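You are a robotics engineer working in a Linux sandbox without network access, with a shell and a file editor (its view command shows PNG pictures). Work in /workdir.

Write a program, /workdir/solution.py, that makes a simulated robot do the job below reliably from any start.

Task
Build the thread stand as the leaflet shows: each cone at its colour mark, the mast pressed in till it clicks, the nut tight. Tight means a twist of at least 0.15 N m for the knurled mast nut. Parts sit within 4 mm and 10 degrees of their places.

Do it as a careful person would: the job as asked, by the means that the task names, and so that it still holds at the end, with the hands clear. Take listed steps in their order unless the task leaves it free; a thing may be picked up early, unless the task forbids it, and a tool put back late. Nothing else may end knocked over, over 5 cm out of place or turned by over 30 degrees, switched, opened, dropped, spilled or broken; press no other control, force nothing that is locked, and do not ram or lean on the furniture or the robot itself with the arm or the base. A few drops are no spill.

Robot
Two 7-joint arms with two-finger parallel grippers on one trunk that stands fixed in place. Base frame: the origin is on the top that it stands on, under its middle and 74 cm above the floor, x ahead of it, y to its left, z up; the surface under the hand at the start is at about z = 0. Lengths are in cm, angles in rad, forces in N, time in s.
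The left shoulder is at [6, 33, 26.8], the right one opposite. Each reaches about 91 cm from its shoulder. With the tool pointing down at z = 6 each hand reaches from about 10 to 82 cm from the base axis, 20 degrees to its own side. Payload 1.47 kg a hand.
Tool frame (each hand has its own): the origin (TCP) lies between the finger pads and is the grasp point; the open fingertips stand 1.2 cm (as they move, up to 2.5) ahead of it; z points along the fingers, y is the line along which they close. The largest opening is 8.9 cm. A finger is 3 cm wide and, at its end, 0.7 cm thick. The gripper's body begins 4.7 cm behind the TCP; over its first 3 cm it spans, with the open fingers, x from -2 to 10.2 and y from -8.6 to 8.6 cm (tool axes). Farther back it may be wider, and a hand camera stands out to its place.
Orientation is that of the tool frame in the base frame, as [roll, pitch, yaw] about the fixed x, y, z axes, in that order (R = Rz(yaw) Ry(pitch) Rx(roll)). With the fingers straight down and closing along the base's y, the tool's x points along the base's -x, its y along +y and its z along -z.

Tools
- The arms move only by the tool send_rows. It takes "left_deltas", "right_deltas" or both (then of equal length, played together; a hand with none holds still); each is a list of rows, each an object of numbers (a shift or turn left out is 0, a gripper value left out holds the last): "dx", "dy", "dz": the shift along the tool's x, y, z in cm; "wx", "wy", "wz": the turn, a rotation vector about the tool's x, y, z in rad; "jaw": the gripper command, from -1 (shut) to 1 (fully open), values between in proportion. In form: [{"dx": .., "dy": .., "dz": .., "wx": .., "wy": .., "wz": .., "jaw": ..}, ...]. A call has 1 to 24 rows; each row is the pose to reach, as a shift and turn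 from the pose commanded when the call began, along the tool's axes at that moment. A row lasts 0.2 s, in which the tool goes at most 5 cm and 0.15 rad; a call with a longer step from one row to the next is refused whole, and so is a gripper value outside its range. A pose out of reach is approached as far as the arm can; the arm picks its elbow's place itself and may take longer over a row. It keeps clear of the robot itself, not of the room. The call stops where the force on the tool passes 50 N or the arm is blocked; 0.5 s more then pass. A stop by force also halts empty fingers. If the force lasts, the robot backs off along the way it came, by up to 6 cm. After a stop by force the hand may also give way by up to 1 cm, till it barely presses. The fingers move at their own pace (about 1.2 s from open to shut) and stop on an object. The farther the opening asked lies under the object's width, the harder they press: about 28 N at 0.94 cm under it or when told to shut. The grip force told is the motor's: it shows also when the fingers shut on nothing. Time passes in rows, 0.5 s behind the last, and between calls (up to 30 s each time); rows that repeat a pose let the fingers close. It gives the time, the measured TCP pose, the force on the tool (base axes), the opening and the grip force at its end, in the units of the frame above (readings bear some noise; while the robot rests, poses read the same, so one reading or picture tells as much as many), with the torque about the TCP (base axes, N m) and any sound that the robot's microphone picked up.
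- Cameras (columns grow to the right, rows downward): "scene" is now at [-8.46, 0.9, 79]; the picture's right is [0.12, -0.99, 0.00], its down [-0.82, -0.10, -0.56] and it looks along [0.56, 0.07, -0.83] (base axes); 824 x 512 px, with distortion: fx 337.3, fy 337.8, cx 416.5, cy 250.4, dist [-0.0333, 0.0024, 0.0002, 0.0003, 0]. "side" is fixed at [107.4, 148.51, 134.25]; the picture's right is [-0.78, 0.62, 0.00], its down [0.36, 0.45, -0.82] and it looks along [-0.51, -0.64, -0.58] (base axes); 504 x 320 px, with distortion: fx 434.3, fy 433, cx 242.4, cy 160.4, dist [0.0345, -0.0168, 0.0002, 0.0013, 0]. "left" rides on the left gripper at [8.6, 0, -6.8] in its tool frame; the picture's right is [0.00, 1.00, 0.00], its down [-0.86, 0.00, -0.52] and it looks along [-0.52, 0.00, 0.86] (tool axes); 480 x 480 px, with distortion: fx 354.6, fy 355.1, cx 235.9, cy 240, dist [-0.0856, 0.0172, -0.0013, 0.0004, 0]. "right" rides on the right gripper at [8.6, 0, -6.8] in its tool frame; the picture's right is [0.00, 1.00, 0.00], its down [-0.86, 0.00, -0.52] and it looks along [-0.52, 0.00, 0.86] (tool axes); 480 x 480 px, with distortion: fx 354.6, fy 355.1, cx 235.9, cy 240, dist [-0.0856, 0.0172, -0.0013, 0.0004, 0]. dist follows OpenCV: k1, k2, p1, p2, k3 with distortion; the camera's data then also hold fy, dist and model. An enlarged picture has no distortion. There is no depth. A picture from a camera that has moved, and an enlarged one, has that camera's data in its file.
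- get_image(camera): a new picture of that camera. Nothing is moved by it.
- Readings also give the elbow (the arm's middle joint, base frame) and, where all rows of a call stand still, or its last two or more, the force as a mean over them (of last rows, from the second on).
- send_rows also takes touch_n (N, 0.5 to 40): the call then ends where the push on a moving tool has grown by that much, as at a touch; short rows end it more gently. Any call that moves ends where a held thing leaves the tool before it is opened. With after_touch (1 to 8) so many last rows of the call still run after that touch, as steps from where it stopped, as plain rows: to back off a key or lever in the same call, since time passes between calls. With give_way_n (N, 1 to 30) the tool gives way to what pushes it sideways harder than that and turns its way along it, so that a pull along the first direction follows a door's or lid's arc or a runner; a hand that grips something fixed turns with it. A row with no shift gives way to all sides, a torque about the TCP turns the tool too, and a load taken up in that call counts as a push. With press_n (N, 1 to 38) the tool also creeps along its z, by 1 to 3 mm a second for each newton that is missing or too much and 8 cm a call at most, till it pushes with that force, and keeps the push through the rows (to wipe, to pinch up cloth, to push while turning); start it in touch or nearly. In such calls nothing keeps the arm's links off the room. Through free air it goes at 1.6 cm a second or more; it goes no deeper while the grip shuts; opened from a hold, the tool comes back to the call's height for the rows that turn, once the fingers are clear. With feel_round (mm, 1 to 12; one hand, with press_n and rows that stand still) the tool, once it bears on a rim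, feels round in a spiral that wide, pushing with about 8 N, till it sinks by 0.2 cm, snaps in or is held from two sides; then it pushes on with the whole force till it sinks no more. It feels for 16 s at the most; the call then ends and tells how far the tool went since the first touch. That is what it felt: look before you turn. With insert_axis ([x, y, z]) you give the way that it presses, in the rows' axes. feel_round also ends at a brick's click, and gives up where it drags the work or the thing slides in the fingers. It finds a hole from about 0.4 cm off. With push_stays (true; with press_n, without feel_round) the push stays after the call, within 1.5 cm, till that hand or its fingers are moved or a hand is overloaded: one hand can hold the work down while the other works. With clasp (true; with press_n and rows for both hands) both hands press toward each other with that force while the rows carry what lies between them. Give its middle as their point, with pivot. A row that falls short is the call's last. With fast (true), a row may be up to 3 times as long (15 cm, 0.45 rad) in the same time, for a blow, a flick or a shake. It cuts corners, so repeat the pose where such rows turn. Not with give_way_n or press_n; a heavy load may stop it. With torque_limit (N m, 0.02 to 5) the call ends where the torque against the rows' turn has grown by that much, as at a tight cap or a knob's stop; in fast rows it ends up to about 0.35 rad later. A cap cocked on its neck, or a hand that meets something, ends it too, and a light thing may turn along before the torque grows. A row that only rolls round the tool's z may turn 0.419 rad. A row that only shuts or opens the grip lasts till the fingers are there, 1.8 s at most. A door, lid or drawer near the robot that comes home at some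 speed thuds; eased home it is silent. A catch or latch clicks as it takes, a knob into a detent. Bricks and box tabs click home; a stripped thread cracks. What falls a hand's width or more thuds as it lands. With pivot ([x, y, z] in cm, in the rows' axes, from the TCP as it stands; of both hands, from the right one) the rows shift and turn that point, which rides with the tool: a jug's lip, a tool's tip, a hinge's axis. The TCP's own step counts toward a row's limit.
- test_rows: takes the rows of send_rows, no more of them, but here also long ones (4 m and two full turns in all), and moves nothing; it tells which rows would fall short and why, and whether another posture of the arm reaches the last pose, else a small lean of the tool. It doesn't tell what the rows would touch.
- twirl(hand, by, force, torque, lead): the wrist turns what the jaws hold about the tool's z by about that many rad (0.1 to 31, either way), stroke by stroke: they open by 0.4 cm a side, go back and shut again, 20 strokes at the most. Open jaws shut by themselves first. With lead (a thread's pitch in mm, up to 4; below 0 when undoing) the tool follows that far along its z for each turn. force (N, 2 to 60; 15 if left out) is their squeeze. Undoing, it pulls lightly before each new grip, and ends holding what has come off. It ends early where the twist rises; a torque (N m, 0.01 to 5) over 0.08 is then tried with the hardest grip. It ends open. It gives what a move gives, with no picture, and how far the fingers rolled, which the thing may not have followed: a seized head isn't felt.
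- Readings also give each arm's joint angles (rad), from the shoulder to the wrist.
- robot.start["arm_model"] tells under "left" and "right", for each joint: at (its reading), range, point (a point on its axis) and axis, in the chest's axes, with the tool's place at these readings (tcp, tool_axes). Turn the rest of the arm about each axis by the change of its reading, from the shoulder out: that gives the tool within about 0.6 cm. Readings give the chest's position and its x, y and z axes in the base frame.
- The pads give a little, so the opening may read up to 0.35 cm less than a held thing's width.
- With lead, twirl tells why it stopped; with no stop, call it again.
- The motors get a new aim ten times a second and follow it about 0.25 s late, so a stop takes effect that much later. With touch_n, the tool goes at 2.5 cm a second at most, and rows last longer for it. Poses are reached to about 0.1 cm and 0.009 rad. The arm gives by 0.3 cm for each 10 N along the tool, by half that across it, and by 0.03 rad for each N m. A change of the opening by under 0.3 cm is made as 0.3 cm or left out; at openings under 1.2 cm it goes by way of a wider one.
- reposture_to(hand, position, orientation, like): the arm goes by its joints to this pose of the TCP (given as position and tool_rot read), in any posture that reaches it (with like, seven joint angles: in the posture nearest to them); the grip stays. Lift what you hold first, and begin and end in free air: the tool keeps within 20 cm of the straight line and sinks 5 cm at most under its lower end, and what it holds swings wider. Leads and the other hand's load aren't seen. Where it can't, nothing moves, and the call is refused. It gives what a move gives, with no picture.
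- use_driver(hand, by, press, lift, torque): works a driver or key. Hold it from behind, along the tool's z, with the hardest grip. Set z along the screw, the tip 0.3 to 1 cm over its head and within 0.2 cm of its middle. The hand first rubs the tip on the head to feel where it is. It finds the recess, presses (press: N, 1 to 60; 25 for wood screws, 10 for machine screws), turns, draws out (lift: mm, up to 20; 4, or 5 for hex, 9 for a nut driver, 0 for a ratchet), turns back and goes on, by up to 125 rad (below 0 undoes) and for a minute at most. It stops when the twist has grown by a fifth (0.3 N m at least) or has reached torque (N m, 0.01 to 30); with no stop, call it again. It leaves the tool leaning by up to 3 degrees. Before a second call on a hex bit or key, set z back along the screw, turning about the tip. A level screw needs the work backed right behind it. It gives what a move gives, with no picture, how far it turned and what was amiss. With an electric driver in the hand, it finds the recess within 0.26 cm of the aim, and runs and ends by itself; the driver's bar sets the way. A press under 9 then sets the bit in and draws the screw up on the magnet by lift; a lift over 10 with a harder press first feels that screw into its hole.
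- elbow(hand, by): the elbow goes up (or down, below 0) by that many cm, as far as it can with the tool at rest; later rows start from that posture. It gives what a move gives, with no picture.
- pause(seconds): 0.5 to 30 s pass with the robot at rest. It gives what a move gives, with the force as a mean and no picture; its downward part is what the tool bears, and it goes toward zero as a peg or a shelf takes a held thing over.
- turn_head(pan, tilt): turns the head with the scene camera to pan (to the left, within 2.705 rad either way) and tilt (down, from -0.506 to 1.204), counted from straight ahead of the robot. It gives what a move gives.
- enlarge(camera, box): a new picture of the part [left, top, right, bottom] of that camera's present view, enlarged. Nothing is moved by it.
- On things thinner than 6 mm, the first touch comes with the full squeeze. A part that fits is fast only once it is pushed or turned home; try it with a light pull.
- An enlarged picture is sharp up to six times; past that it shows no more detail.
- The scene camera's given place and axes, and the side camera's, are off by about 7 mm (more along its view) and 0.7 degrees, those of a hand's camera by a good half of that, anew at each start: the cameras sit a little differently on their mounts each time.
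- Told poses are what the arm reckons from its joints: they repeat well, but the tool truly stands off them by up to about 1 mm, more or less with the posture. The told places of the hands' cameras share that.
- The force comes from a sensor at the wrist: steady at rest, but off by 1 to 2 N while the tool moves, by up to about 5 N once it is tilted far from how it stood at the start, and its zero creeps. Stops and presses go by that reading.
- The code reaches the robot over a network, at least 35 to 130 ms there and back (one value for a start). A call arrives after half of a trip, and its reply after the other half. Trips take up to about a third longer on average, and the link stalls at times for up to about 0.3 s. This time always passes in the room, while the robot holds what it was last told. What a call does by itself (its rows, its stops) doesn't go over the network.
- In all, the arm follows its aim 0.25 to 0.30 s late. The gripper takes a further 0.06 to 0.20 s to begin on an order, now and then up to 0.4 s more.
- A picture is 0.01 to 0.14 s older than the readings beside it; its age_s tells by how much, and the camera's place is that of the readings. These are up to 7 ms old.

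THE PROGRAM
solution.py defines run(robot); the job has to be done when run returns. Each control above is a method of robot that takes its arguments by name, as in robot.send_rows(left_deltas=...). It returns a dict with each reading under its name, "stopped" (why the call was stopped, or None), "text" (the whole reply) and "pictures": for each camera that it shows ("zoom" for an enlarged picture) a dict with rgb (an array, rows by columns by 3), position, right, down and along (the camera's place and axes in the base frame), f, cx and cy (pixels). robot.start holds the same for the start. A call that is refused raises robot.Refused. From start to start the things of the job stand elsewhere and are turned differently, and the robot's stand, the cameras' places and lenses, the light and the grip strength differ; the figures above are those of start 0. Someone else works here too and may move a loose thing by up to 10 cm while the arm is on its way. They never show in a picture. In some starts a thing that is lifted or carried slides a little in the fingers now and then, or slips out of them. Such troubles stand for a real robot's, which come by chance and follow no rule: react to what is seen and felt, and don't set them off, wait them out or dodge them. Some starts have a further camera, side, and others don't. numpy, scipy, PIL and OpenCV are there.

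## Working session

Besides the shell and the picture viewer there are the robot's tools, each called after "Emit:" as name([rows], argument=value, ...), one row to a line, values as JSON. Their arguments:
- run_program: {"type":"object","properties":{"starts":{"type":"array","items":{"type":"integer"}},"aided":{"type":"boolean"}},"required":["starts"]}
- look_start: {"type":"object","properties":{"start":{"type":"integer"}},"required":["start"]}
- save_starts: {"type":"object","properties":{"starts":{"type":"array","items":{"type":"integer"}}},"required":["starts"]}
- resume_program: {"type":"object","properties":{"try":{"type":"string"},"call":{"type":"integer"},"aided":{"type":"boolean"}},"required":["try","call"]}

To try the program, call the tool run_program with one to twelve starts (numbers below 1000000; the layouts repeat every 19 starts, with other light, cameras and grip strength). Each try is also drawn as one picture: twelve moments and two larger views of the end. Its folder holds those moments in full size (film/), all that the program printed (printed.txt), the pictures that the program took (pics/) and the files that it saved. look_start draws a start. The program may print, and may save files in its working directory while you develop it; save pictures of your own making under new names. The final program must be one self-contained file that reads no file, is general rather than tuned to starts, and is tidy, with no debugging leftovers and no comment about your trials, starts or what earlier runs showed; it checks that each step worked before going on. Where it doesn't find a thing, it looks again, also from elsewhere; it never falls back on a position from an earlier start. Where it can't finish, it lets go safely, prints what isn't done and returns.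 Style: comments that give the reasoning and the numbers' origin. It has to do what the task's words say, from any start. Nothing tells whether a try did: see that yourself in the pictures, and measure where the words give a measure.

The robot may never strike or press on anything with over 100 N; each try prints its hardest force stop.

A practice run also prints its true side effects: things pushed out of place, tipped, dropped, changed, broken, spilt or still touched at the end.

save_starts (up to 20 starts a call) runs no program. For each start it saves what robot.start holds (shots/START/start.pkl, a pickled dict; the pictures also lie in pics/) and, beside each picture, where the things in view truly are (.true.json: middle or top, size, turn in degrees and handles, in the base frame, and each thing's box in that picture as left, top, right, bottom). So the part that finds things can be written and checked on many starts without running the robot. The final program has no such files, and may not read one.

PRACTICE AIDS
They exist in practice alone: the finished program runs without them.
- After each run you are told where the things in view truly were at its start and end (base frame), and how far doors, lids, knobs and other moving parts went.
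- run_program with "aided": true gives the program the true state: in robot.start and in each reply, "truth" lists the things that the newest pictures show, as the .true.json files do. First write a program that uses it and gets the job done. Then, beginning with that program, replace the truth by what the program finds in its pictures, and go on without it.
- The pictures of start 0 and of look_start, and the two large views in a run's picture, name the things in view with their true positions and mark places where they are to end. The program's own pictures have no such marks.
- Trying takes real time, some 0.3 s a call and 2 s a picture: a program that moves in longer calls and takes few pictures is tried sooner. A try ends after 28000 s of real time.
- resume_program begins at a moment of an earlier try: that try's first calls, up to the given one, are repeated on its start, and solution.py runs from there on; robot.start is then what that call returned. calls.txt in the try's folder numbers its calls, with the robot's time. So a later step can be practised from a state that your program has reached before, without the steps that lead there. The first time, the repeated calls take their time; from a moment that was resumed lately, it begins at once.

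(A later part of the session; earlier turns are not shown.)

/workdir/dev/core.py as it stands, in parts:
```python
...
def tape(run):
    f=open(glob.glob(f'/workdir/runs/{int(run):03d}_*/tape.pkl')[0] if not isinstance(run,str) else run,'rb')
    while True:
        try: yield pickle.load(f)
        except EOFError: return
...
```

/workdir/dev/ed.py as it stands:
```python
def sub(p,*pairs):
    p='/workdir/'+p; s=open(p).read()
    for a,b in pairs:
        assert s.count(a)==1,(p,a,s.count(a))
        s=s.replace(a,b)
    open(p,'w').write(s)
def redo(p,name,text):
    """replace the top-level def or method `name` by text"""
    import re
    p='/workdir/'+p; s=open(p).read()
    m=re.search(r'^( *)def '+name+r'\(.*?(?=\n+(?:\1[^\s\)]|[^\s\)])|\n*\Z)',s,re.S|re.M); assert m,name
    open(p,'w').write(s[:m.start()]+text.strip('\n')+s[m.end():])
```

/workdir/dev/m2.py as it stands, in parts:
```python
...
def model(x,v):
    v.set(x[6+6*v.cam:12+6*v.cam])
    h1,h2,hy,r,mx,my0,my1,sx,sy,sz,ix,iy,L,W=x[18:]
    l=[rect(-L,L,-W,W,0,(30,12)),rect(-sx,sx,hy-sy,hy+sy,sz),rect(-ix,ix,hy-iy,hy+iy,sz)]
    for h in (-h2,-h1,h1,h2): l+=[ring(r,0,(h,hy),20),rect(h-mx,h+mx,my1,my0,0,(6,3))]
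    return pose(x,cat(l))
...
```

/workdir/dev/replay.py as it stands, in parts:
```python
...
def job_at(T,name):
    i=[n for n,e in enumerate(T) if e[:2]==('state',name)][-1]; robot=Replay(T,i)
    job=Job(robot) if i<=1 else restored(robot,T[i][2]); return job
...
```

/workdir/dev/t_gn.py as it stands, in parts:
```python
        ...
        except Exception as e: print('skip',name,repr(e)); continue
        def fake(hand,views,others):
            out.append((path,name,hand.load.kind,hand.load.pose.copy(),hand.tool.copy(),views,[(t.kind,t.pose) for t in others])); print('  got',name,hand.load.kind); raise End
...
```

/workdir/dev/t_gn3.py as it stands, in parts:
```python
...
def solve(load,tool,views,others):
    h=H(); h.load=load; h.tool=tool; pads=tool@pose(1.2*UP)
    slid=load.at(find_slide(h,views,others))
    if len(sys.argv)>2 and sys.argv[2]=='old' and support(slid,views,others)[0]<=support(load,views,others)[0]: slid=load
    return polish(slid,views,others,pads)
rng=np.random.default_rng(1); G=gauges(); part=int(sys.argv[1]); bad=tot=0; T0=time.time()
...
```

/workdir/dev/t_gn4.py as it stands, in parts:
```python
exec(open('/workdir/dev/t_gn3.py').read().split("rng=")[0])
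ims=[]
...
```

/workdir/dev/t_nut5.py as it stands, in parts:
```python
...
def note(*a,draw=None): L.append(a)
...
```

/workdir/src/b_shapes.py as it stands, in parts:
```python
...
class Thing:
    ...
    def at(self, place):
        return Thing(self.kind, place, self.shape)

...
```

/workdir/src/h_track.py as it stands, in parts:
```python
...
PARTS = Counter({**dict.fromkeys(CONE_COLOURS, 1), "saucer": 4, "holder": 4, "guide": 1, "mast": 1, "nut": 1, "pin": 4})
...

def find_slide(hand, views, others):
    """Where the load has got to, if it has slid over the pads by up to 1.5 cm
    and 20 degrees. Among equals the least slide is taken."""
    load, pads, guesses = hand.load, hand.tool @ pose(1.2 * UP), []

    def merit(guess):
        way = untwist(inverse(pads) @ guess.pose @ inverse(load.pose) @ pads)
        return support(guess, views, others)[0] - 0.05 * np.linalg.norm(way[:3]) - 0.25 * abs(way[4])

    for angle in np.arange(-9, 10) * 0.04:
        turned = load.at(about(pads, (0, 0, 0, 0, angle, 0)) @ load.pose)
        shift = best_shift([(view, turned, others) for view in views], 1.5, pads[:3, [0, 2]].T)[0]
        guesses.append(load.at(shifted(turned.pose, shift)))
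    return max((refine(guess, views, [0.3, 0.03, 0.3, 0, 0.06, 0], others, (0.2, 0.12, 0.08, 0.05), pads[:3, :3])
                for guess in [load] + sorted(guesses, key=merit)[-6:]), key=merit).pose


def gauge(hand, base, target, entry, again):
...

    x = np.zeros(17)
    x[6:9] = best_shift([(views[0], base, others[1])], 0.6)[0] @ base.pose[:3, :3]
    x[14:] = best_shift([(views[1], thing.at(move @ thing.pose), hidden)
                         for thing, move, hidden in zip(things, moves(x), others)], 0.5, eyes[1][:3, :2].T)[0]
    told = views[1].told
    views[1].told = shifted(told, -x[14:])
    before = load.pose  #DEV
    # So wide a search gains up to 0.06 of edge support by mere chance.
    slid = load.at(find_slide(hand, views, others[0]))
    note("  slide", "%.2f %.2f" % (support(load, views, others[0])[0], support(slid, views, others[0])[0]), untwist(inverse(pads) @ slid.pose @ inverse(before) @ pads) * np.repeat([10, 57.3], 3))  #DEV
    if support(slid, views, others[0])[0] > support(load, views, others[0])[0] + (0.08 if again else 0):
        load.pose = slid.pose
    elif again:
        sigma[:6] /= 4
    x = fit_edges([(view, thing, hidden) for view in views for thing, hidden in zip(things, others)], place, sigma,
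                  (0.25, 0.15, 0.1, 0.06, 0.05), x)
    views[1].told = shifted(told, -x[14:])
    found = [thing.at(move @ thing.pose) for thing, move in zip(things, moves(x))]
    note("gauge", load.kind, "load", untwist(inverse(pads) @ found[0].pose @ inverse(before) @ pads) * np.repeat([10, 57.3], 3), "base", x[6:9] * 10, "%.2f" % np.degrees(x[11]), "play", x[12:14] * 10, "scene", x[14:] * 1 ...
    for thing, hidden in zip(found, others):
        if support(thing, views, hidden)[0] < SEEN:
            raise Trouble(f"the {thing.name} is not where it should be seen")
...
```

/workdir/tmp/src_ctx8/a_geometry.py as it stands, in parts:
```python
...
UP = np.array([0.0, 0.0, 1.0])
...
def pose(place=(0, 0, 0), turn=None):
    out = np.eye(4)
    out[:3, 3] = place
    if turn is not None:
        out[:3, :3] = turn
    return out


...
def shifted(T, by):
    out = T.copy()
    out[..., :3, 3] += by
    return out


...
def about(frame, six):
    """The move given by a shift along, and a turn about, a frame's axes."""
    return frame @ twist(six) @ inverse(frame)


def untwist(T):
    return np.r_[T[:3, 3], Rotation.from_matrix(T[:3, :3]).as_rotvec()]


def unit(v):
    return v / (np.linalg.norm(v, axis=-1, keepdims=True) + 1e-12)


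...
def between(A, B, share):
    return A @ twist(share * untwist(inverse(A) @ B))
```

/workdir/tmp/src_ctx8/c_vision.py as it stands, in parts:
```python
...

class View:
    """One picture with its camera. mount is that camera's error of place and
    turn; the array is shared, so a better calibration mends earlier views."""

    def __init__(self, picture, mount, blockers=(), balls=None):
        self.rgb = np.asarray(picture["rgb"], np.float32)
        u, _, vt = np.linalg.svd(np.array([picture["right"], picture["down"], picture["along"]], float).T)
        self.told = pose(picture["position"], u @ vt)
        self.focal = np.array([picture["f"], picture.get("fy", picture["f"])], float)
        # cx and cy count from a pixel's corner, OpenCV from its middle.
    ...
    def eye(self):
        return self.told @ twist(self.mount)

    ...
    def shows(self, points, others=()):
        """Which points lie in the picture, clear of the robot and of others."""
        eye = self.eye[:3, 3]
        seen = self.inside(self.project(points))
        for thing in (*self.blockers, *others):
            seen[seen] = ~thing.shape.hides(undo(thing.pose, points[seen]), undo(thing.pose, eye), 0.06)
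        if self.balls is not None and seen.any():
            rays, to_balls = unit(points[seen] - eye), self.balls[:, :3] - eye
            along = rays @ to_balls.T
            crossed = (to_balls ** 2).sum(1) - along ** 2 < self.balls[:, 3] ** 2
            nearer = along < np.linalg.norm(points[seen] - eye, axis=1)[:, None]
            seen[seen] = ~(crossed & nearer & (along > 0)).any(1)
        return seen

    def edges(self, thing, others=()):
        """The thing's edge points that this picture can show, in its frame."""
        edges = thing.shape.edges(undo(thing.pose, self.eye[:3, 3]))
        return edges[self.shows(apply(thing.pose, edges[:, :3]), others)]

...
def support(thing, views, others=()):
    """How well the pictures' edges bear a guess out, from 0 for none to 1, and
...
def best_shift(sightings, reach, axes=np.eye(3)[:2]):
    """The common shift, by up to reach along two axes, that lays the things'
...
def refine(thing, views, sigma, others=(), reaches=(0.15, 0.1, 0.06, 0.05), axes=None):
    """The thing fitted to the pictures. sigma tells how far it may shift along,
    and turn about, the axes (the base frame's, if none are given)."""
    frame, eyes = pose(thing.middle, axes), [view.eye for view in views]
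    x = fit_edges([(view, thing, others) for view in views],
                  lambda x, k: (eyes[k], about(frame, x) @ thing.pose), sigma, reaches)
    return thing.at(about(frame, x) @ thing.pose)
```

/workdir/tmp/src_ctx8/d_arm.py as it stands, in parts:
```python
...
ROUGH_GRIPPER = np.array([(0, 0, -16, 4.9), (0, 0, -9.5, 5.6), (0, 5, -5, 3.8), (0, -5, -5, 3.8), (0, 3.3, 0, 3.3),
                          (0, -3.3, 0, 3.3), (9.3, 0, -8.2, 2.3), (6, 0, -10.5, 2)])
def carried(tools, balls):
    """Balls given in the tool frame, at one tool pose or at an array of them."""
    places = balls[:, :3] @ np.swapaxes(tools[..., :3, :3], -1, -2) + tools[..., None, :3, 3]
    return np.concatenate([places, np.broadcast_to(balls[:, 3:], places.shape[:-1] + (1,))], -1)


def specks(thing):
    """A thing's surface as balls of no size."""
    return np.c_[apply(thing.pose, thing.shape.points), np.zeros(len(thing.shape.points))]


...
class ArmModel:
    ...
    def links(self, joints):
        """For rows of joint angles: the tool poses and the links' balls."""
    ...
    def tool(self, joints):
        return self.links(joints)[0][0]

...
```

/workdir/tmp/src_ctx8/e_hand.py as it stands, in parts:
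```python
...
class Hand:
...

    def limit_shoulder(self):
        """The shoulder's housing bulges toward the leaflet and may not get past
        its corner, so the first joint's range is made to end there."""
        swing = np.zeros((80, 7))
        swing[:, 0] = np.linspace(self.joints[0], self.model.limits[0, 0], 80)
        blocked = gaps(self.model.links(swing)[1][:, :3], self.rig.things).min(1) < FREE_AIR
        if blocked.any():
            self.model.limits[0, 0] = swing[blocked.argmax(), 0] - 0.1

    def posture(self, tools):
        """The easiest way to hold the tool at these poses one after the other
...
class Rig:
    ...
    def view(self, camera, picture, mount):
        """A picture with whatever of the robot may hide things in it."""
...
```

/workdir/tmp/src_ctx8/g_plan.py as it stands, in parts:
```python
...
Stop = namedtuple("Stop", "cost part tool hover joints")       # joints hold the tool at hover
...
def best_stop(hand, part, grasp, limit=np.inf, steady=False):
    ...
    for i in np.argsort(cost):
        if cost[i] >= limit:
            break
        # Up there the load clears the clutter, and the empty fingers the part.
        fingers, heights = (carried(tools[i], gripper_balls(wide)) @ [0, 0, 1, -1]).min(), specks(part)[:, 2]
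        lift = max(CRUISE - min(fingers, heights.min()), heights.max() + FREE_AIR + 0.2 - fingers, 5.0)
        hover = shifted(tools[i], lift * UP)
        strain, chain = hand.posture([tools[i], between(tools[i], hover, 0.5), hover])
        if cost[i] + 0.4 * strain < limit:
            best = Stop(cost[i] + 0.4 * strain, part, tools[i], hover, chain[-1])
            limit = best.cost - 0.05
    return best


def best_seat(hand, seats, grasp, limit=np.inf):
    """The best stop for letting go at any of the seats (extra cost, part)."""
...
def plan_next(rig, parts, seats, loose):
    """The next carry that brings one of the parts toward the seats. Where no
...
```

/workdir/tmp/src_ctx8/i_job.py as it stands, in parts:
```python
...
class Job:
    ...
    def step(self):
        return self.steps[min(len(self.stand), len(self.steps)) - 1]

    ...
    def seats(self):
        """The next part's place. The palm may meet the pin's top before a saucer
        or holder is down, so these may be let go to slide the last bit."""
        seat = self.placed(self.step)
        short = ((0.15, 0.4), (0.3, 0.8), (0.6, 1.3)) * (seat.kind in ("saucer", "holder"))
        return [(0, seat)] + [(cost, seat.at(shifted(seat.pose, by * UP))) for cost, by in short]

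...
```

View /workdir/tmp/m.jpg

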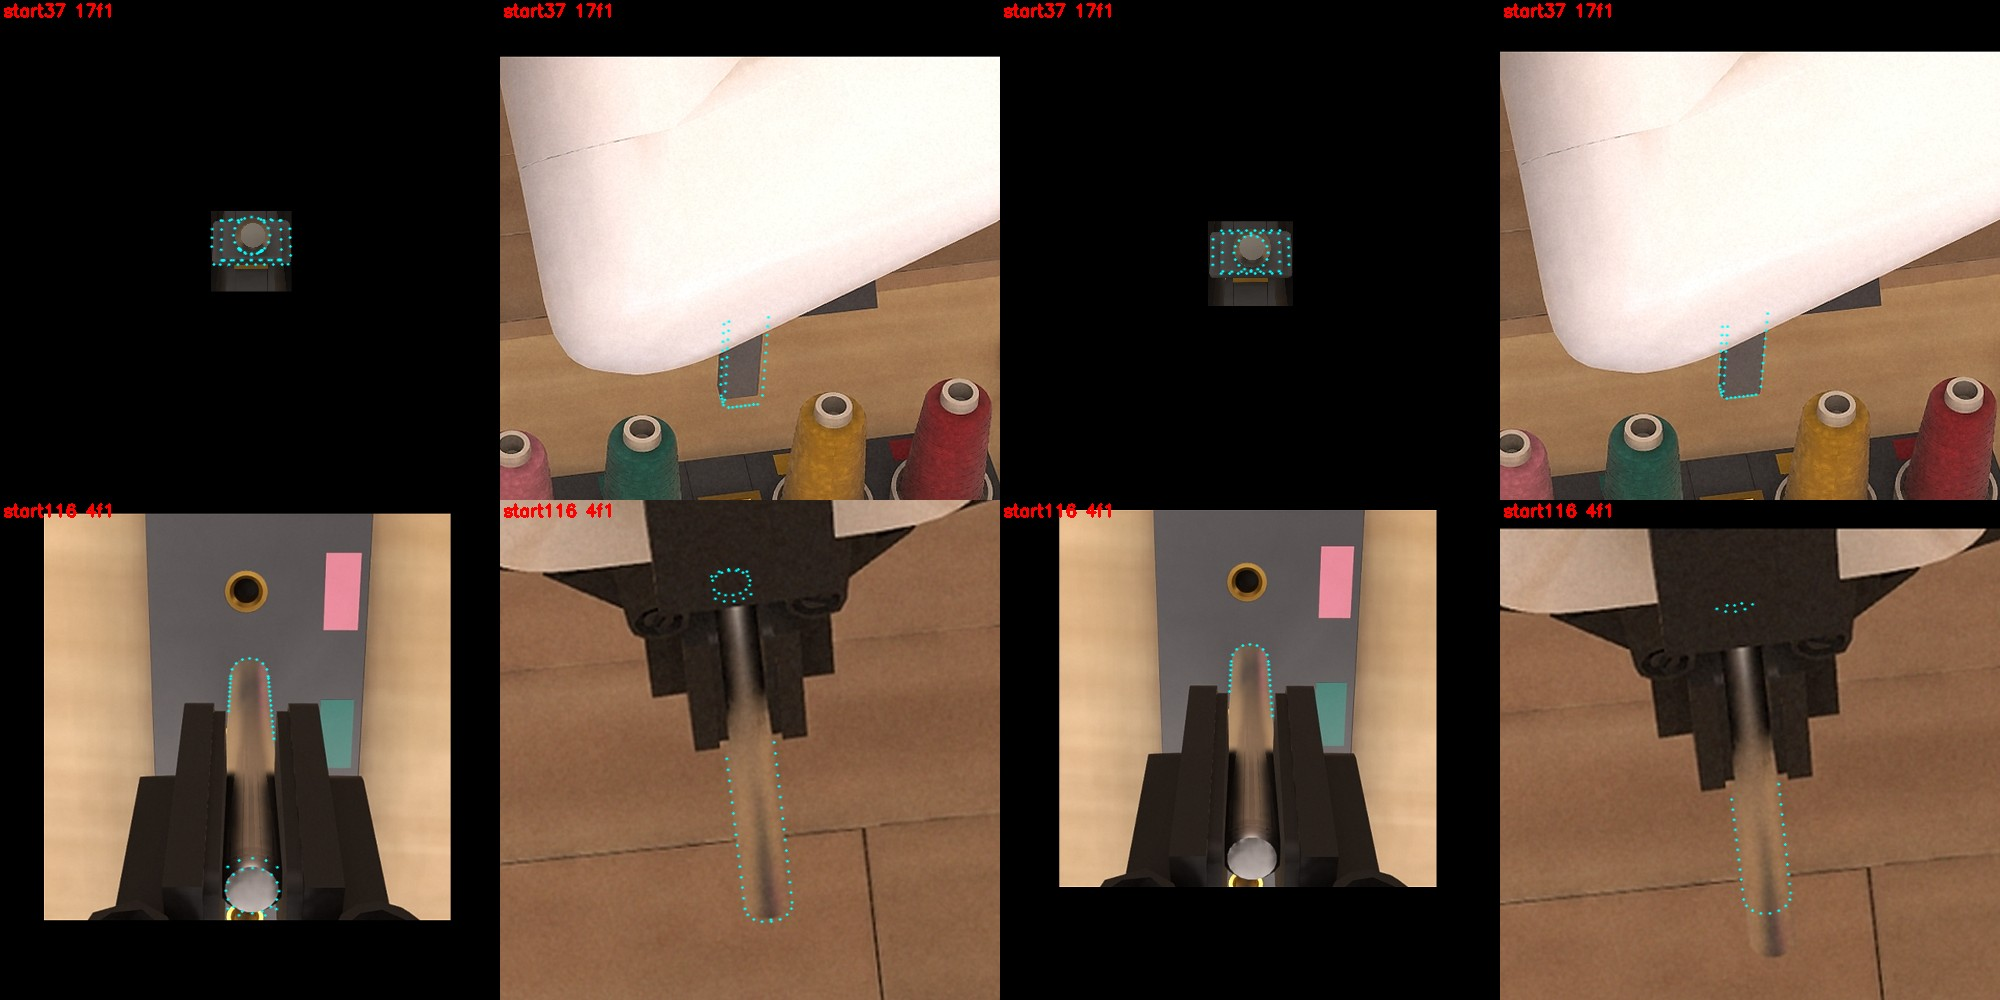

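```bash
cd /workdir && export OMP_NUM_THREADS=1 && python3 - <<'EOF'
exec(open('/workdir/dev/ed.py').read())
redo('src/h_track.py','find_slide','''
def find_slide(hand, views, others, margin):
    """Where the load has got to, if it has slid over the pads by up to 1.5 cm
    and 20 degrees; None if that fits no better, by a margin, than where it was."""
    load, pads, guesses = hand.load, hand.tool @ pose(1.2 * UP), []

    def in_sight(guess):
        return sum(len(view.edges(guess, others)) for view in views) + 1

    def merit(guess):
        # Each edge point counts by how far it beats chance, so that hiding some
        # gains nothing. Among equals the least slide is taken.
        way = untwist(inverse(pads) @ guess.pose @ inverse(load.pose) @ pads)
        gain = (support(guess, views, others)[0] - 0.2) * in_sight(guess) / in_sight(load)
        return gain - 0.05 * np.linalg.norm(way[:3]) - 0.25 * abs(way[4])

    for angle in np.arange(-9, 10) * 0.04:
        turned = about(pads, (0, 0, 0, 0, angle, 0)) @ load.pose
        shift = best_shift([(view, load.at(turned), others) for view in views], 1.5, pads[:3, [0, 2]].T)[0]
        guesses.append(load.at(shifted(turned, shift)))
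    fits = [refine(guess, views, [0.3, 0.03, 0.3, 0, 0.06, 0], others, (0.2, 0.12, 0.08, 0.05), pads[:3, :3])
            for guess in [load] + sorted(guesses, key=merit)[-6:]]
    best = max(fits, key=merit)
    note("  slide", "%.2f %.2f" % (merit(load), merit(best)), untwist(inverse(pads) @ best.pose @ inverse(load.pose) @ pads) * np.repeat([10, 57.3], 3))  #DEV
    return best.pose if merit(best) > merit(load) + margin else None
''')
s=open('/workdir/src/h_track.py').read()
a=s.index("    # So wide a search gains up to 0.06"); b=s.index("    elif again:\n        sigma[:6] /= 4")
s=s[:a]+'''    # So wide a search gains up to 0.06 by mere chance, which shouldn't undo a measurement.
    if (slid := find_slide(hand, views, others[0], 0.08 * again)) is not None:
        load.pose = slid
'''+s[b:]
open('/workdir/src/h_track.py','w').write(s)
sub('dev/t_gn3.py',('''    slid=load.at(find_slide(h,views,others))
    if len(sys.argv)>2 and sys.argv[2]=='old' and support(slid,views,others)[0]<=support(load,views,others)[0]: slid=load
''','''    slid=find_slide(h,views,others,0); slid=load if slid is None else load.at(slid)
'''))
sub('dev/t_gn.py',('def fake(hand,views,others):','def fake(hand,views,others,margin):'))
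sub('src/c_vision.py',('''        if self.balls is not None and seen.any():
            rays, to_balls = unit(points[seen] - eye), self.balls[:, :3] - eye
            along = rays @ to_balls.T
            crossed = (to_balls ** 2).sum(1) - along ** 2 < self.balls[:, 3] ** 2
            nearer = along < np.linalg.norm(points[seen] - eye, axis=1)[:, None]
            seen[seen] = ~(crossed & nearer & (along > 0)).any(1)
''','''        if self.balls is not None and seen.any():
            seen[seen] = ~behind(self.balls, points[seen], eye)
'''),('''class View:
''','''def behind(balls, points, eye):
    """Which points the balls (x, y, z, radius) hide from an eye."""
    to_balls = balls[:, :3] - eye
    along = unit(points - eye) @ to_balls.T
    crossed = (to_balls ** 2).sum(1) - along ** 2 < balls[:, 3] ** 2
    return (crossed & (along > 0) & (along < np.linalg.norm(points - eye, axis=1)[:, None])).any(1)


class View:
'''))
sub('src/g_plan.py',('''        if cost[i] + 0.4 * strain < limit:
            best = Stop(cost[i] + 0.4 * strain, part, tools[i], hover, chain[-1])
            limit = best.cost - 0.05
''','''        total = cost[i] + 0.4 * strain
        if total < limit and not steady:
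            # Half way down a load is measured, and the arm shouldn't hide it from the scene camera.
            arm = np.vstack([hand.model.links(chain[1])[1][0], carried(hand.model.tool(chain[1]), ROUGH_GRIPPER[:2])])
            total += 0.8 * behind(arm, specks(part)[:, :3] + lift / 2 * UP, hand.rig.first_view.eye[:3, 3]).mean()
        if total < limit:
            best, limit = Stop(total, part, tools[i], hover, chain[-1]), total - 0.05
'''))
EOF
(python3 dev/t_gn3.py 0 > tmp/a.txt 2>&1 & python3 dev/t_gn3.py 1 > tmp/b.txt 2>&1 & wait); cat tmp/a.txt tmp/b.txt | sort -k3,3 | grep "nut\|pin \|mast\|bad\|!\|Error"
```

```text
start116 17f1 mast ref [-1.4  1.4 -0. ] 0.71 0.0/-0.0/0(0.71) 0.0/-0.0/0(0.71) 0.0/-0.0/0(0.71) 0.0/-0.0/0(0.71)
start120 17f1 mast ref [-0.2  0.2  0.2] 0.74 0.0/0.0/0(0.74) 0.0/0.0/0(0.74) 0.0/0.0/0(0.74) 0.0/0.0/0(0.74)
start28 17f1 mast ref [-1.2  1.2  0.2] 0.73 0.0/0.0/0(0.73) 0.0/0.0/0(0.73) 0.0/0.0/0(0.73) 0.1/0.1/0(0.72)
start37 17f1 mast ref [-0.3  0.5  0.2] 0.57 0.0/-0.0/0(0.57) 0.0/-0.0/0(0.57) 0.0/-0.0/0(0.57) 0.0/-0.0/0(0.57)
start116 19f1 nut ref [ 0.  -0.1  0.3] 0.74 0.0/-0.0/0(0.74) 0.0/-0.0/0(0.74) 0.0/0.0/0(0.74) 0.0/0.0/0(0.74)
start120 19f1 nut ref [-0.6  0.6  0.6] 0.71 0.0/0.0/0(0.71) !1.3/-4.0/11(0.55) !3.1/1.6/7(0.65) 0.0/-0.0/0(0.71)
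start120 19f5 nut ref [-0.2  3.8 -1. ] 0.76 0.3/-0.1/1(0.75) !1.0/-9.4/3(0.61) 0.2/-0.0/1(0.77) 0.3/-0.2/1(0.75)
start120 19f7 nut ref [ 0.1 -2.  -2.6] 0.66 0.1/-0.0/0(0.66) 0.0/0.0/0(0.66) 0.9/0.2/3(0.66) 1.1/0.3/3(0.66)
start28 19f1 nut ref [0.6 0.  0.3] 0.66 0.1/0.0/0(0.67) 0.1/0.0/0(0.67) 0.1/0.0/0(0.66) 0.1/0.0/0(0.67)
bad 1 of 116 time 240.53485560417175
bad 2 of 120 time 251.35035824775696
start116 1f1 pin ref [ 0.1 -0.3 -0.4] 0.71 0.0/0.0/0(0.71) 0.0/0.0/0(0.71) 0.2/0.8/1(0.71) 0.0/0.0/0(0.71)
start116 2f1 pin ref [ 0.4 -0.2 -0.4] 0.72 0.0/0.0/0(0.72) 0.0/-0.0/0(0.72) 0.0/0.0/0(0.72) 0.0/0.0/0(0.72)
start116 3f1 pin ref [-0.  -0.1  0.3] 0.63 1.1/0.0/1(0.65) 1.1/0.0/1(0.65) 1.1/0.1/1(0.65) 1.1/0.0/1(0.65)
start116 4f1 pin ref [ 0.8 -0.4 -0.2] 0.50 0.0/0.0/0(0.50) 0.0/0.0/0(0.50) 0.0/0.0/0(0.50) 0.7/-0.6/13(0.54)
start120 1f1 pin ref [-0.1  0.5 -0.2] 0.70 0.0/-0.0/0(0.70) 0.0/-0.0/0(0.70) 0.0/0.0/0(0.70) 0.0/0.0/0(0.70)
start120 2f1 pin ref [-0.3 -0.4 -0.3] 0.75 0.0/0.0/0(0.75) 0.0/0.0/0(0.75) 0.0/-0.0/0(0.75) 0.0/0.0/0(0.75)
start120 3f1 pin ref [ 0.1 -0.2 -0.3] 0.60 0.0/0.0/0(0.59) 0.5/0.9/1(0.62) 0.0/-0.0/0(0.60) 0.0/0.0/0(0.59)
start120 4f1 pin ref [-0.6  0.1 -0.1] 0.60 0.0/-0.0/0(0.60) 0.0/-0.0/0(0.60) 0.0/-0.0/0(0.60) 0.0/-0.0/0(0.60)
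start28 1f1 pin ref [0.  0.1 0.3] 0.55 1.1/-0.0/1(0.56) 1.1/-0.0/1(0.56) 1.1/-0.0/1(0.56) 1.1/-0.0/1(0.56)
start28 2f1 pin ref [0.  0.2 0.4] 0.63 0.0/0.0/0(0.63) 0.9/0.8/1(0.63) 0.0/0.0/0(0.63) 0.0/-0.0/0(0.63)
start28 3f1 pin ref [ 0.3 -0.2  0.3] 0.71 0.0/0.0/0(0.71) 0.0/0.0/0(0.71) 0.0/0.0/0(0.71) 0.0/0.0/0(0.71)
start28 4f1 pin ref [-0.2 -0.2 -0.2] 0.68 0.8/-0.0/1(0.69) 0.4/0.9/1(0.66) 0.4/0.9/1(0.66) 0.8/-0.0/1(0.69)
start37 1f1 pin ref [ 0.  -0.3 -0.2] 0.77 0.0/0.0/0(0.77) 0.0/0.0/0(0.77) 0.0/0.0/0(0.77) 0.0/0.0/0(0.77)
start37 2f1 pin ref [-0.1 -0.1 -0.6] 0.78 0.0/0.0/0(0.78) 0.0/0.0/0(0.78) 0.0/0.0/0(0.78) 0.0/0.0/0(0.78)
start37 3f1 pin ref [-0.1 -0.2 -0.5] 0.78 1.3/0.0/1(0.77) 0.0/-0.0/0(0.78) 0.4/0.8/0(0.74) 1.3/0.0/1(0.77)
start37 4f1 pin ref [ 0.2 -0.3 -0.6] 0.79 0.0/0.0/0(0.79) 0.0/0.0/0(0.79) 0.0/0.0/0(0.79) 0.0/0.0/0(0.79)
```

```bash
cd /workdir && export OMP_NUM_THREADS=1 && cat > dev/t_plan3.py <<'EOF'
import sys
exec(open('/workdir/dev/replay.py').read().split("if __name__")[0])
for run in sys.argv[1:]:
    T=list(tape(f'/workdir/runs/{run}/tape.pkl')); log=open(f'/workdir/runs/{run}/log.txt').read()
    for name in ['1f1','4f1','5f1','9f1','10f1','12f1','14f1','17f1','18f1','19f1']:
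        job=job_at(T,name); rig=job.rig; seats=job.seats(); t0=time.time()
        loose=[t for t in rig.things if t.kind in PARTS and t not in job.stand]; parts=[t for t in loose if t.kind==job.step.kind]
        p=plan_next(rig,parts,seats,loose); s=best_seat(p.hand,p.seats,p.grasp); m=p.hand.model
        q=p.hand.posture([s.tool,between(s.tool,s.hover,.5),s.hover])[1][1]
        hid=behind(np.vstack([m.links(q)[1][0],carried(m.tool(q),ROUGH_GRIPPER[:2])]),specks(s.part)[:,:3]+(s.hover-s.tool)[:3,3]/2,rig.first_view.eye[:3,3]).mean()
        old=log.split('== checkpoint '+name)[1].split('plan ')[1].split('\n')[0]
        print(run[4:],name,p.pick.part.kind,p.hand.name,'%.1f'%p.cost,'direct' if p.seats is seats else 'detour',untwist(p.grasp.tool),'z',s.tool[:3,2],'hid %.2f'%hid,'%.0fs'%(time.time()-t0),'| old',old.split(']',1)[1],flush=True)
EOF
(python3 dev/t_plan3.py 021_start37 029_start116 019_start31 > tmp/a.txt 2>&1 & python3 dev/t_plan3.py 029_start120 022_start28 > tmp/b.txt 2>&1 & wait); cat tmp/a.txt tmp/b.txt | sed 's/  */ /g'
```

```text
start37 1f1 pin right 0.7 direct [0.7 0. 9.19 0. 3.14 0. ] z [-0. -0. -1.] hid 0.00 1s | old right cost 0.7 direct [0.7 0. 9.19 0. 3.14 0. ]
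start37 4f1 pin right 0.5 direct [0. 0. 8.39 0. 3.14 0. ] z [-0. -0. -1.] hid 0.00 0s | old right cost 0.5 direct [0. 0. 8.39 0. 3.14 0. ]
start37 5f1 saucer right 2.2 direct [0. 0. 2.43 0. 3.14 0. ] z [-0. -0. -1.] hid 0.00 2s | old right cost 2.2 direct [0. 0. 2.43 0. 3.14 0. ]
start37 9f1 holder right 0.8 direct [-0.7 0. 3.6 0. 3.14 0. ] z [-0. -0. -1.] hid 0.00 1s | old right cost 0.8 direct [-0.7 0. 3.6 0. 3.14 0. ]
start37 10f1 holder right 0.9 direct [0.8 0. 3.84 0. 3.14 0. ] z [-0. -0. -1.] hid 0.00 2s | old right cost 0.9 direct [0.8 0. 3.84 0. 3.14 0. ]
start37 12f1 holder right 2.7 detour [0.6 2.64 1.7 1.57 0. 0. ] z [-0. 0.1 -0.99] hid 0.00 10s | old right cost 2.3 detour [0.6 2.39 1.7 1.57 0. 0. ]
start37 14f1 yellow right 0.7 direct [0. 0. 6.21 0. 3.14 0. ] z [-0. -0. -1.] hid 0.11 1s | old right cost 0.4 direct [0. 0. 6.21 0. 3.14 0. ]
start37 17f1 mast left 2.5 direct [ 0. 1.38 13.88 1.76 -1.76 0.73] z [ 0.71 -0.01 -0.71] hid 0.75 3s | old left cost 1.9 direct [ 0. 1.38 13.88 1.76 -1.76 0.73]
start37 18f1 guide left 1.4 direct [ 0.43 0. 1.94 -0. -2.88 -0. ] z [-0.01 -0.26 -0.97] hid 0.00 1s | old left cost 1.4 direct [ 0.43 0. 1.94 -0. -2.88 -0. ]
start37 19f1 nut left 5.9 detour [-1.44 0. -0.76 0. 1.05 0. ] z [-0. -0.5 -0.87] hid 0.00 12s | old left cost 5.8 detour [-1.44 0. -0.76 0. 1.05 0. ]
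start116 1f1 pin right 0.7 direct [0. 0. 8.39 0. 3.14 0. ] z [ 0. 0. -1.] hid 0.08 0s | old right cost 0.6 direct [0. 0. 8.39 0. 3.14 0. ]
start116 4f1 pin left 0.9 direct [-0.55 0. 9.3 -0. -2.88 -0. ] z [ 0.26 0.01 -0.97] hid 0.05 5s | old left cost 0.7 direct [ 0.28 0. 8.35 -0. -2.88 -0. ]
start116 5f1 saucer right 2.5 direct [0.25 0. 2.5 0. 2.88 0. ] z [-0.26 -0.01 -0.97] hid 0.00 2s | old right cost 2.5 direct [-0.29 0. 2.76 -0. -2.88 -0. ]
start116 9f1 holder right 0.8 direct [-0.7 0. 3.6 0. 3.14 0. ] z [ 0. 0. -1.] hid 0.02 1s | old right cost 0.8 direct [0. 0. 3.35 0. 3.14 0. ]
start116 10f1 holder right 0.8 direct [0. 0. 3.35 0. 3.14 0. ] z [ 0. 0. -1.] hid 0.03 0s | old right cost 0.8 direct [0. 0. 3.35 0. 3.14 0. ]
start116 12f1 holder right 5.0 direct [ 2.09 0. 2.26 -0. -1.83 -0. ] z [ 0.2 0.95 -0.26] hid 0.00 4s | old right cost 4.6 direct [ 2.09 0. 2.26 -0. -1.83 -0. ]
start116 14f1 yellow left 2.8 direct [ 1.76 0. 5.1 -0. -1.83 -0. ] z [-0.44 -0.86 -0.26] hid 0.00 2s | old left cost 2.8 direct [ 1.76 0. 5.1 -0. -1.83 -0. ]
start116 17f1 mast left 2.1 direct [ 0. 1.38 13.88 1.76 -1.76 0.73] z [ 0.04 -0.71 -0.71] hid 0.00 0s | old left cost 2.1 direct [ 0. 1.38 13.88 1.76 -1.76 0.73]
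start116 18f1 guide left 1.2 direct [0. 0. 2. 0. 3.14 0. ] z [ 0. 0. -1.] hid 0.30 0s | old left cost 1.0 direct [0. 0. 2. 0. 3.14 0. ]
start116 19f1 nut left 0.7 direct [0. 0. 2.84 0. 3.14 0. ] z [ 0. 0. -1.] hid 0.00 0s | old left cost 0.7 direct [0. 0. 2.84 0. 3.14 0. ]
start31 1f1 pin right 0.6 direct [0. 0. 8.39 0. 3.14 0. ] z [ 0. -0. -1.] hid 0.19 0s | old right cost 0.5 direct [0. 0. 8.39 0. 3.14 0. ]
start31 4f1 pin right 0.5 direct [0. 0. 8.39 0. 3.14 0. ] z [ 0. -0. -1.] hid 0.00 0s | old right cost 0.4 direct [0. 0. 8.39 0. 3.14 0. ]
start31 5f1 saucer right 2.5 direct [0.29 0. 2.76 0. 2.88 0. ] z [-0.26 -0.01 -0.97] hid 0.05 4s | old right cost 2.3 direct [0. 0. 2.43 0. 3.14 0. ]
start31 9f1 holder right 0.9 direct [-1.05 0. 3.5 0. 3.14 0. ] z [ 0. -0. -1.] hid 0.03 3s | old right cost 0.8 direct [0.7 0. 3.6 0. 3.14 0. ]
start31 10f1 holder right 3.4 direct [-1.76 0. 3.95 0. 2.62 0. ] z [-0.49 0.12 -0.87] hid 0.00 8s | old right cost 3.4 direct [-1.76 0. 3.95 0. 2.62 0. ]
start31 12f1 holder left 1.3 detour [-1.79 0. 0.65 0. 1.57 0. ] z [-0. 0.1 -0.99] hid 0.12 8s | old left cost 0.7 detour [-1.94 0. 1.7 0. 1.57 0. ]
start31 14f1 yellow left 0.8 direct [0. 0. 6.21 0. 3.14 0. ] z [ 0. -0. -1.] hid 0.24 0s | old left cost 0.4 direct [0. 0. 6.21 0. 3.14 0. ]
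start31 17f1 mast left 2.1 direct [ 0. 1.38 13.88 1.76 -1.76 0.73] z [ 0.02 -0.71 -0.71] hid 0.00 0s | old left cost 2.1 direct [ 0. 1.38 13.88 1.76 -1.76 0.73]
start31 18f1 guide left 1.2 direct [0. 0. 2. 0. 3.14 0. ] z [ 0. -0. -1.] hid 0.32 0s | old left cost 1.0 direct [0. 0. 2. 0. 3.14 0. ]
start31 19f1 nut left 5.6 detour [-1.44 0. -0.76 0. 1.05 0. ] z [-0. -0.5 -0.87] hid 0.00 13s | old left cost 5.6 detour [-1.44 0. -0.76 0. 1.05 0. ]
start120 1f1 pin right 0.6 direct [0. 0. 8.39 0. 3.14 0. ] z [ 0. -0. -1.] hid 0.04 1s | old right cost 0.5 direct [0. 0. 8.39 0. 3.14 0. ]
start120 4f1 pin right 0.5 direct [0. 0. 8.39 0. 3.14 0. ] z [ 0. -0. -1.] hid 0.00 0s | old right cost 0.5 direct [0. 0. 8.39 0. 3.14 0. ]
start120 5f1 saucer right 2.4 direct [0. 0. 2.43 0. 3.14 0. ] z [ 0. -0. -1.] hid 0.21 3s | old right cost 2.2 direct [0. 0. 2.43 0. 3.14 0. ]
start120 9f1 holder right 0.8 direct [-0.7 0. 3.6 0. 3.14 0. ] z [ 0. -0. -1.] hid 0.00 2s | old right cost 0.8 direct [0. 0. 3.35 0. 3.14 0. ]
start120 10f1 holder right 0.9 direct [0.19 0. 3.71 0. 2.88 0. ] z [-0.25 0.05 -0.97] hid 0.00 3s | old right cost 0.9 direct [0.19 0. 3.71 0. 2.88 0. ]
start120 12f1 holder right 5.1 direct [ 2.09 0. 2.26 -0. -1.83 -0. ] z [-0.05 0.96 -0.26] hid 0.00 6s | old right cost 4.8 direct [ 2.09 0. 2.26 -0. -1.83 -0. ]
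start120 14f1 yellow left 0.7 direct [0. 0. 6.21 0. 3.14 0. ] z [ 0. -0. -1.] hid 0.16 1s | old left cost 0.4 direct [0. 0. 6.21 0. 3.14 0. ]
start120 17f1 mast left 2.2 direct [ 0. 1.43 13.32 1.58 -1.58 0.91] z [ 0.48 -0.72 -0.5 ] hid 0.00 2s | old left cost 2.2 direct [ 0. 1.43 13.32 1.58 -1.58 0.91]
start120 18f1 guide left 1.2 direct [0. 0. 2. 0. 3.14 0. ] z [ 0. -0. -1.] hid 0.10 0s | old left cost 1.1 direct [0. 0. 2. 0. 3.14 0. ]
start120 19f1 nut left 3.0 direct [ 1.87 0. 1.95 -0. -1.83 -0. ] z [ 0.81 0.53 -0.26] hid 0.00 3s | old left cost 2.9 direct [ 1.98 0. 1.54 -0. -2.09 -0. ]
start28 1f1 pin right 0.6 direct [0. 0. 8.39 0. 3.14 0. ] z [-0. -0. -1.] hid 0.00 0s | old right cost 0.6 direct [0. 0. 8.39 0. 3.14 0. ]
start28 4f1 pin right 0.6 direct [0. 0. 8.39 0. 3.14 0. ] z [-0. -0. -1.] hid 0.16 0s | old right cost 0.4 direct [0. 0. 8.39 0. 3.14 0. ]
start28 5f1 saucer right 2.3 direct [0. 0. 2.43 0. 3.14 0. ] z [-0. -0. -1.] hid 0.00 2s | old right cost 2.3 direct [0. 0. 2.43 0. 3.14 0. ]
start28 9f1 holder right 0.8 direct [0. 0. 3.65 0. 3.14 0. ] z [-0. -0. -1.] hid 0.00 1s | old right cost 0.8 direct [0.7 0. 3.6 0. 3.14 0. ]
start28 10f1 holder left 0.8 direct [0. 0. 3.65 0. 3.14 0. ] z [-0. -0. -1.] hid 0.00 3s | old right cost 0.8 direct [0.7 0. 3.6 0. 3.14 0. ]
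start28 12f1 holder left 0.9 detour [-1.85 0. 0.38 0. 1.31 0. ] z [-0. -0.16 -0.99] hid 0.00 8s | old left cost 0.8 detour [-1.79 0. 0.65 0. 1.57 0. ]
start28 14f1 yellow left 2.2 direct [-1.39 0. 6.92 0. 2.09 0. ] z [-0.18 -0.85 -0.5 ] hid 0.00 1s | old left cost 2.1 direct [-1.35 0. 5.98 0. 2.09 0. ]
start28 17f1 mast left 2.0 direct [ 0. 1.38 13.88 1.76 -1.76 0.73] z [-0.14 -0.69 -0.71] hid 0.00 0s | old left cost 2.0 direct [ 0. 1.38 13.88 1.76 -1.76 0.73]
start28 18f1 guide left 1.3 direct [0. 0. 2. 0. 3.14 0. ] z [-0. -0. -1.] hid 0.32 0s | old left cost 1.1 direct [0. 0. 2. 0. 3.14 0. ]
start28 19f1 nut left 0.9 direct [0. 0. 2.84 0. 3.14 0. ] z [-0. -0. -1.] hid 0.00 0s | old left cost 0.9 direct [0. 0. 2.84 0. 3.14 0. ]
```

```bash
cd /workdir && export OMP_NUM_THREADS=1 && python3 - <<'EOF'
exec(open('/workdir/dev/ed.py').read())
sub('src/g_plan.py',('''        if total < limit and not steady:
            # Half way down a load is measured, and the arm shouldn't hide it from the scene camera.
            arm = np.vstack([hand.model.links(chain[1])[1][0], carried(hand.model.tool(chain[1]), ROUGH_GRIPPER[:2])])
            total += 0.8 * behind(arm, specks(part)[:, :3] + lift / 2 * UP, hand.rig.first_view.eye[:3, 3]).mean()
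''','''        # Half way down to a seat the load is measured, and both cameras should see it.
        if total < limit and part not in hand.rig.things:
            total += 0.8 * hand.would_hide(chain[1], specks(part)[:, :3] + lift / 2 * UP)
'''))
sub('src/e_hand.py',('''    def limit_shoulder(self):
''','''    def would_hide(self, joints, points):
        """Whether the arm in this posture, its fingers apart, hides most of the points from the scene camera."""
        (tool,), (links,) = self.model.links(joints)
        balls = np.vstack([links, carried(tool, ROUGH_GRIPPER[ROUGH_GRIPPER[:, 2] < -6])])
        return behind(balls, points, self.rig.first_view.eye[:3, 3]).mean() > 0.6

    def limit_shoulder(self):
'''))
sub('src/e_hand.py',('in this posture, its fingers apart, hides most of the points from the scene camera.','in this posture hides most of the points from the scene camera.'))
sub('dev/t_plan3.py',('ROUGH_GRIPPER[:2]','ROUGH_GRIPPER[[0,1,6,7]]'),("['1f1','4f1','5f1','9f1','10f1','12f1','14f1','17f1','18f1','19f1']","['1f1','5f1','12f1','14f1','17f1','18f1','19f1']"))
EOF
(python3 dev/t_plan3.py 021_start37 029_start116 > tmp/a.txt 2>&1 & python3 dev/t_plan3.py 029_start120 022_start28 019_start31 > tmp/b.txt 2>&1 & wait); cat tmp/a.txt tmp/b.txt | sed 's/  */ /g'
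```

```text
start37 1f1 pin right 0.7 direct [0.7 0. 9.19 0. 3.14 0. ] z [-0. -0. -1.] hid 0.00 1s | old right cost 0.7 direct [0.7 0. 9.19 0. 3.14 0. ]
start37 5f1 saucer right 2.2 direct [0. 0. 2.43 0. 3.14 0. ] z [-0. -0. -1.] hid 0.00 1s | old right cost 2.2 direct [0. 0. 2.43 0. 3.14 0. ]
start37 12f1 holder right 2.3 detour [0.6 2.39 1.7 1.57 0. 0. ] z [-0. 0.1 -0.99] hid 0.00 6s | old right cost 2.3 detour [0.6 2.39 1.7 1.57 0. 0. ]
start37 14f1 yellow right 0.4 direct [0. 0. 6.21 0. 3.14 0. ] z [-0. -0. -1.] hid 0.11 0s | old right cost 0.4 direct [0. 0. 6.21 0. 3.14 0. ]
start37 17f1 mast left 2.7 direct [ 0. 1.38 13.88 1.76 -1.76 0.73] z [ 0.71 -0.01 -0.71] hid 0.75 2s | old left cost 1.9 direct [ 0. 1.38 13.88 1.76 -1.76 0.73]
start37 18f1 guide left 1.4 direct [ 0.43 0. 1.94 -0. -2.88 -0. ] z [-0.01 -0.26 -0.97] hid 0.00 0s | old left cost 1.4 direct [ 0.43 0. 1.94 -0. -2.88 -0. ]
start37 19f1 nut left 5.8 detour [-1.44 0. -0.76 0. 1.05 0. ] z [-0. -0.5 -0.87] hid 0.00 7s | old left cost 5.8 detour [-1.44 0. -0.76 0. 1.05 0. ]
start116 1f1 pin right 0.6 direct [0. 0. 8.39 0. 3.14 0. ] z [ 0. 0. -1.] hid 0.08 0s | old right cost 0.6 direct [0. 0. 8.39 0. 3.14 0. ]
start116 5f1 saucer right 2.5 direct [0.25 0. 2.5 0. 2.88 0. ] z [-0.26 -0.01 -0.97] hid 0.00 2s | old right cost 2.5 direct [-0.29 0. 2.76 -0. -2.88 -0. ]
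start116 12f1 holder right 4.6 direct [ 2.09 0. 2.26 -0. -1.83 -0. ] z [ 0.2 0.95 -0.26] hid 0.00 4s | old right cost 4.6 direct [ 2.09 0. 2.26 -0. -1.83 -0. ]
start116 14f1 yellow left 2.8 direct [ 1.76 0. 5.1 -0. -1.83 -0. ] z [-0.44 -0.86 -0.26] hid 0.00 2s | old left cost 2.8 direct [ 1.76 0. 5.1 -0. -1.83 -0. ]
start116 17f1 mast left 2.1 direct [ 0. 1.38 13.88 1.76 -1.76 0.73] z [ 0.04 -0.71 -0.71] hid 0.00 0s | old left cost 2.1 direct [ 0. 1.38 13.88 1.76 -1.76 0.73]
start116 18f1 guide left 1.0 direct [0. 0. 2. 0. 3.14 0. ] z [ 0. 0. -1.] hid 0.30 0s | old left cost 1.0 direct [0. 0. 2. 0. 3.14 0. ]
start116 19f1 nut left 0.7 direct [0. 0. 2.84 0. 3.14 0. ] z [ 0. 0. -1.] hid 0.00 0s | old left cost 0.7 direct [0. 0. 2.84 0. 3.14 0. ]
start120 1f1 pin right 0.5 direct [0. 0. 8.39 0. 3.14 0. ] z [ 0. -0. -1.] hid 0.04 0s | old right cost 0.5 direct [0. 0. 8.39 0. 3.14 0. ]
start120 5f1 saucer right 2.2 direct [0. 0. 2.43 0. 3.14 0. ] z [ 0. -0. -1.] hid 0.21 1s | old right cost 2.2 direct [0. 0. 2.43 0. 3.14 0. ]
start120 12f1 holder right 4.8 direct [ 2.09 0. 2.26 -0. -1.83 -0. ] z [-0.05 0.96 -0.26] hid 0.00 5s | old right cost 4.8 direct [ 2.09 0. 2.26 -0. -1.83 -0. ]
start120 14f1 yellow left 0.4 direct [0. 0. 6.21 0. 3.14 0. ] z [ 0. -0. -1.] hid 0.16 0s | old left cost 0.4 direct [0. 0. 6.21 0. 3.14 0. ]
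start120 17f1 mast left 2.2 direct [ 0. 1.43 13.32 1.58 -1.58 0.91] z [ 0.48 -0.72 -0.5 ] hid 0.00 1s | old left cost 2.2 direct [ 0. 1.43 13.32 1.58 -1.58 0.91]
start120 18f1 guide left 1.1 direct [0. 0. 2. 0. 3.14 0. ] z [ 0. -0. -1.] hid 0.10 0s | old left cost 1.1 direct [0. 0. 2. 0. 3.14 0. ]
start120 19f1 nut left 3.0 direct [ 1.87 0. 1.95 -0. -1.83 -0. ] z [ 0.81 0.53 -0.26] hid 0.00 2s | old left cost 2.9 direct [ 1.98 0. 1.54 -0. -2.09 -0. ]
start28 1f1 pin right 0.6 direct [0. 0. 8.39 0. 3.14 0. ] z [-0. -0. -1.] hid 0.00 0s | old right cost 0.6 direct [0. 0. 8.39 0. 3.14 0. ]
start28 5f1 saucer right 2.3 direct [0. 0. 2.43 0. 3.14 0. ] z [-0. -0. -1.] hid 0.00 1s | old right cost 2.3 direct [0. 0. 2.43 0. 3.14 0. ]
start28 12f1 holder left 0.8 detour [-1.79 0. 0.65 0. 1.57 0. ] z [-0. 0.1 -0.99] hid 0.00 7s | old left cost 0.8 detour [-1.79 0. 0.65 0. 1.57 0. ]
start28 14f1 yellow left 2.1 direct [-1.35 0. 5.98 0. 2.09 0. ] z [-0.18 -0.85 -0.5 ] hid 0.00 1s | old left cost 2.1 direct [-1.35 0. 5.98 0. 2.09 0. ]
start28 17f1 mast left 2.0 direct [ 0. 1.38 13.88 1.76 -1.76 0.73] z [-0.14 -0.69 -0.71] hid 0.00 0s | old left cost 2.0 direct [ 0. 1.38 13.88 1.76 -1.76 0.73]
start28 18f1 guide left 1.1 direct [0. 0. 2. 0. 3.14 0. ] z [-0. -0. -1.] hid 0.32 0s | old left cost 1.1 direct [0. 0. 2. 0. 3.14 0. ]
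start28 19f1 nut left 0.9 direct [0. 0. 2.84 0. 3.14 0. ] z [-0. -0. -1.] hid 0.00 0s | old left cost 0.9 direct [0. 0. 2.84 0. 3.14 0. ]
start31 1f1 pin right 0.5 direct [0. 0. 8.39 0. 3.14 0. ] z [ 0. -0. -1.] hid 0.19 0s | old right cost 0.5 direct [0. 0. 8.39 0. 3.14 0. ]
start31 5f1 saucer right 2.3 direct [0. 0. 2.43 0. 3.14 0. ] z [ 0. -0. -1.] hid 0.36 2s | old right cost 2.3 direct [0. 0. 2.43 0. 3.14 0. ]
start31 12f1 holder left 0.7 detour [-1.94 0. 1.7 0. 1.57 0. ] z [-0. 0.1 -0.99] hid 0.05 7s | old left cost 0.7 detour [-1.94 0. 1.7 0. 1.57 0. ]
start31 14f1 yellow left 0.4 direct [0. 0. 6.21 0. 3.14 0. ] z [ 0. -0. -1.] hid 0.24 0s | old left cost 0.4 direct [0. 0. 6.21 0. 3.14 0. ]
start31 17f1 mast left 2.1 direct [ 0. 1.38 13.88 1.76 -1.76 0.73] z [ 0.02 -0.71 -0.71] hid 0.00 0s | old left cost 2.1 direct [ 0. 1.38 13.88 1.76 -1.76 0.73]
start31 18f1 guide left 1.0 direct [0. 0. 2. 0. 3.14 0. ] z [ 0. -0. -1.] hid 0.32 0s | old left cost 1.0 direct [0. 0. 2. 0. 3.14 0. ]
start31 19f1 nut left 5.6 detour [-1.44 0. -0.76 0. 1.05 0. ] z [-0. -0.5 -0.87] hid 0.00 9s | old left cost 5.6 detour [-1.44 0. -0.76 0. 1.05 0. ]
```

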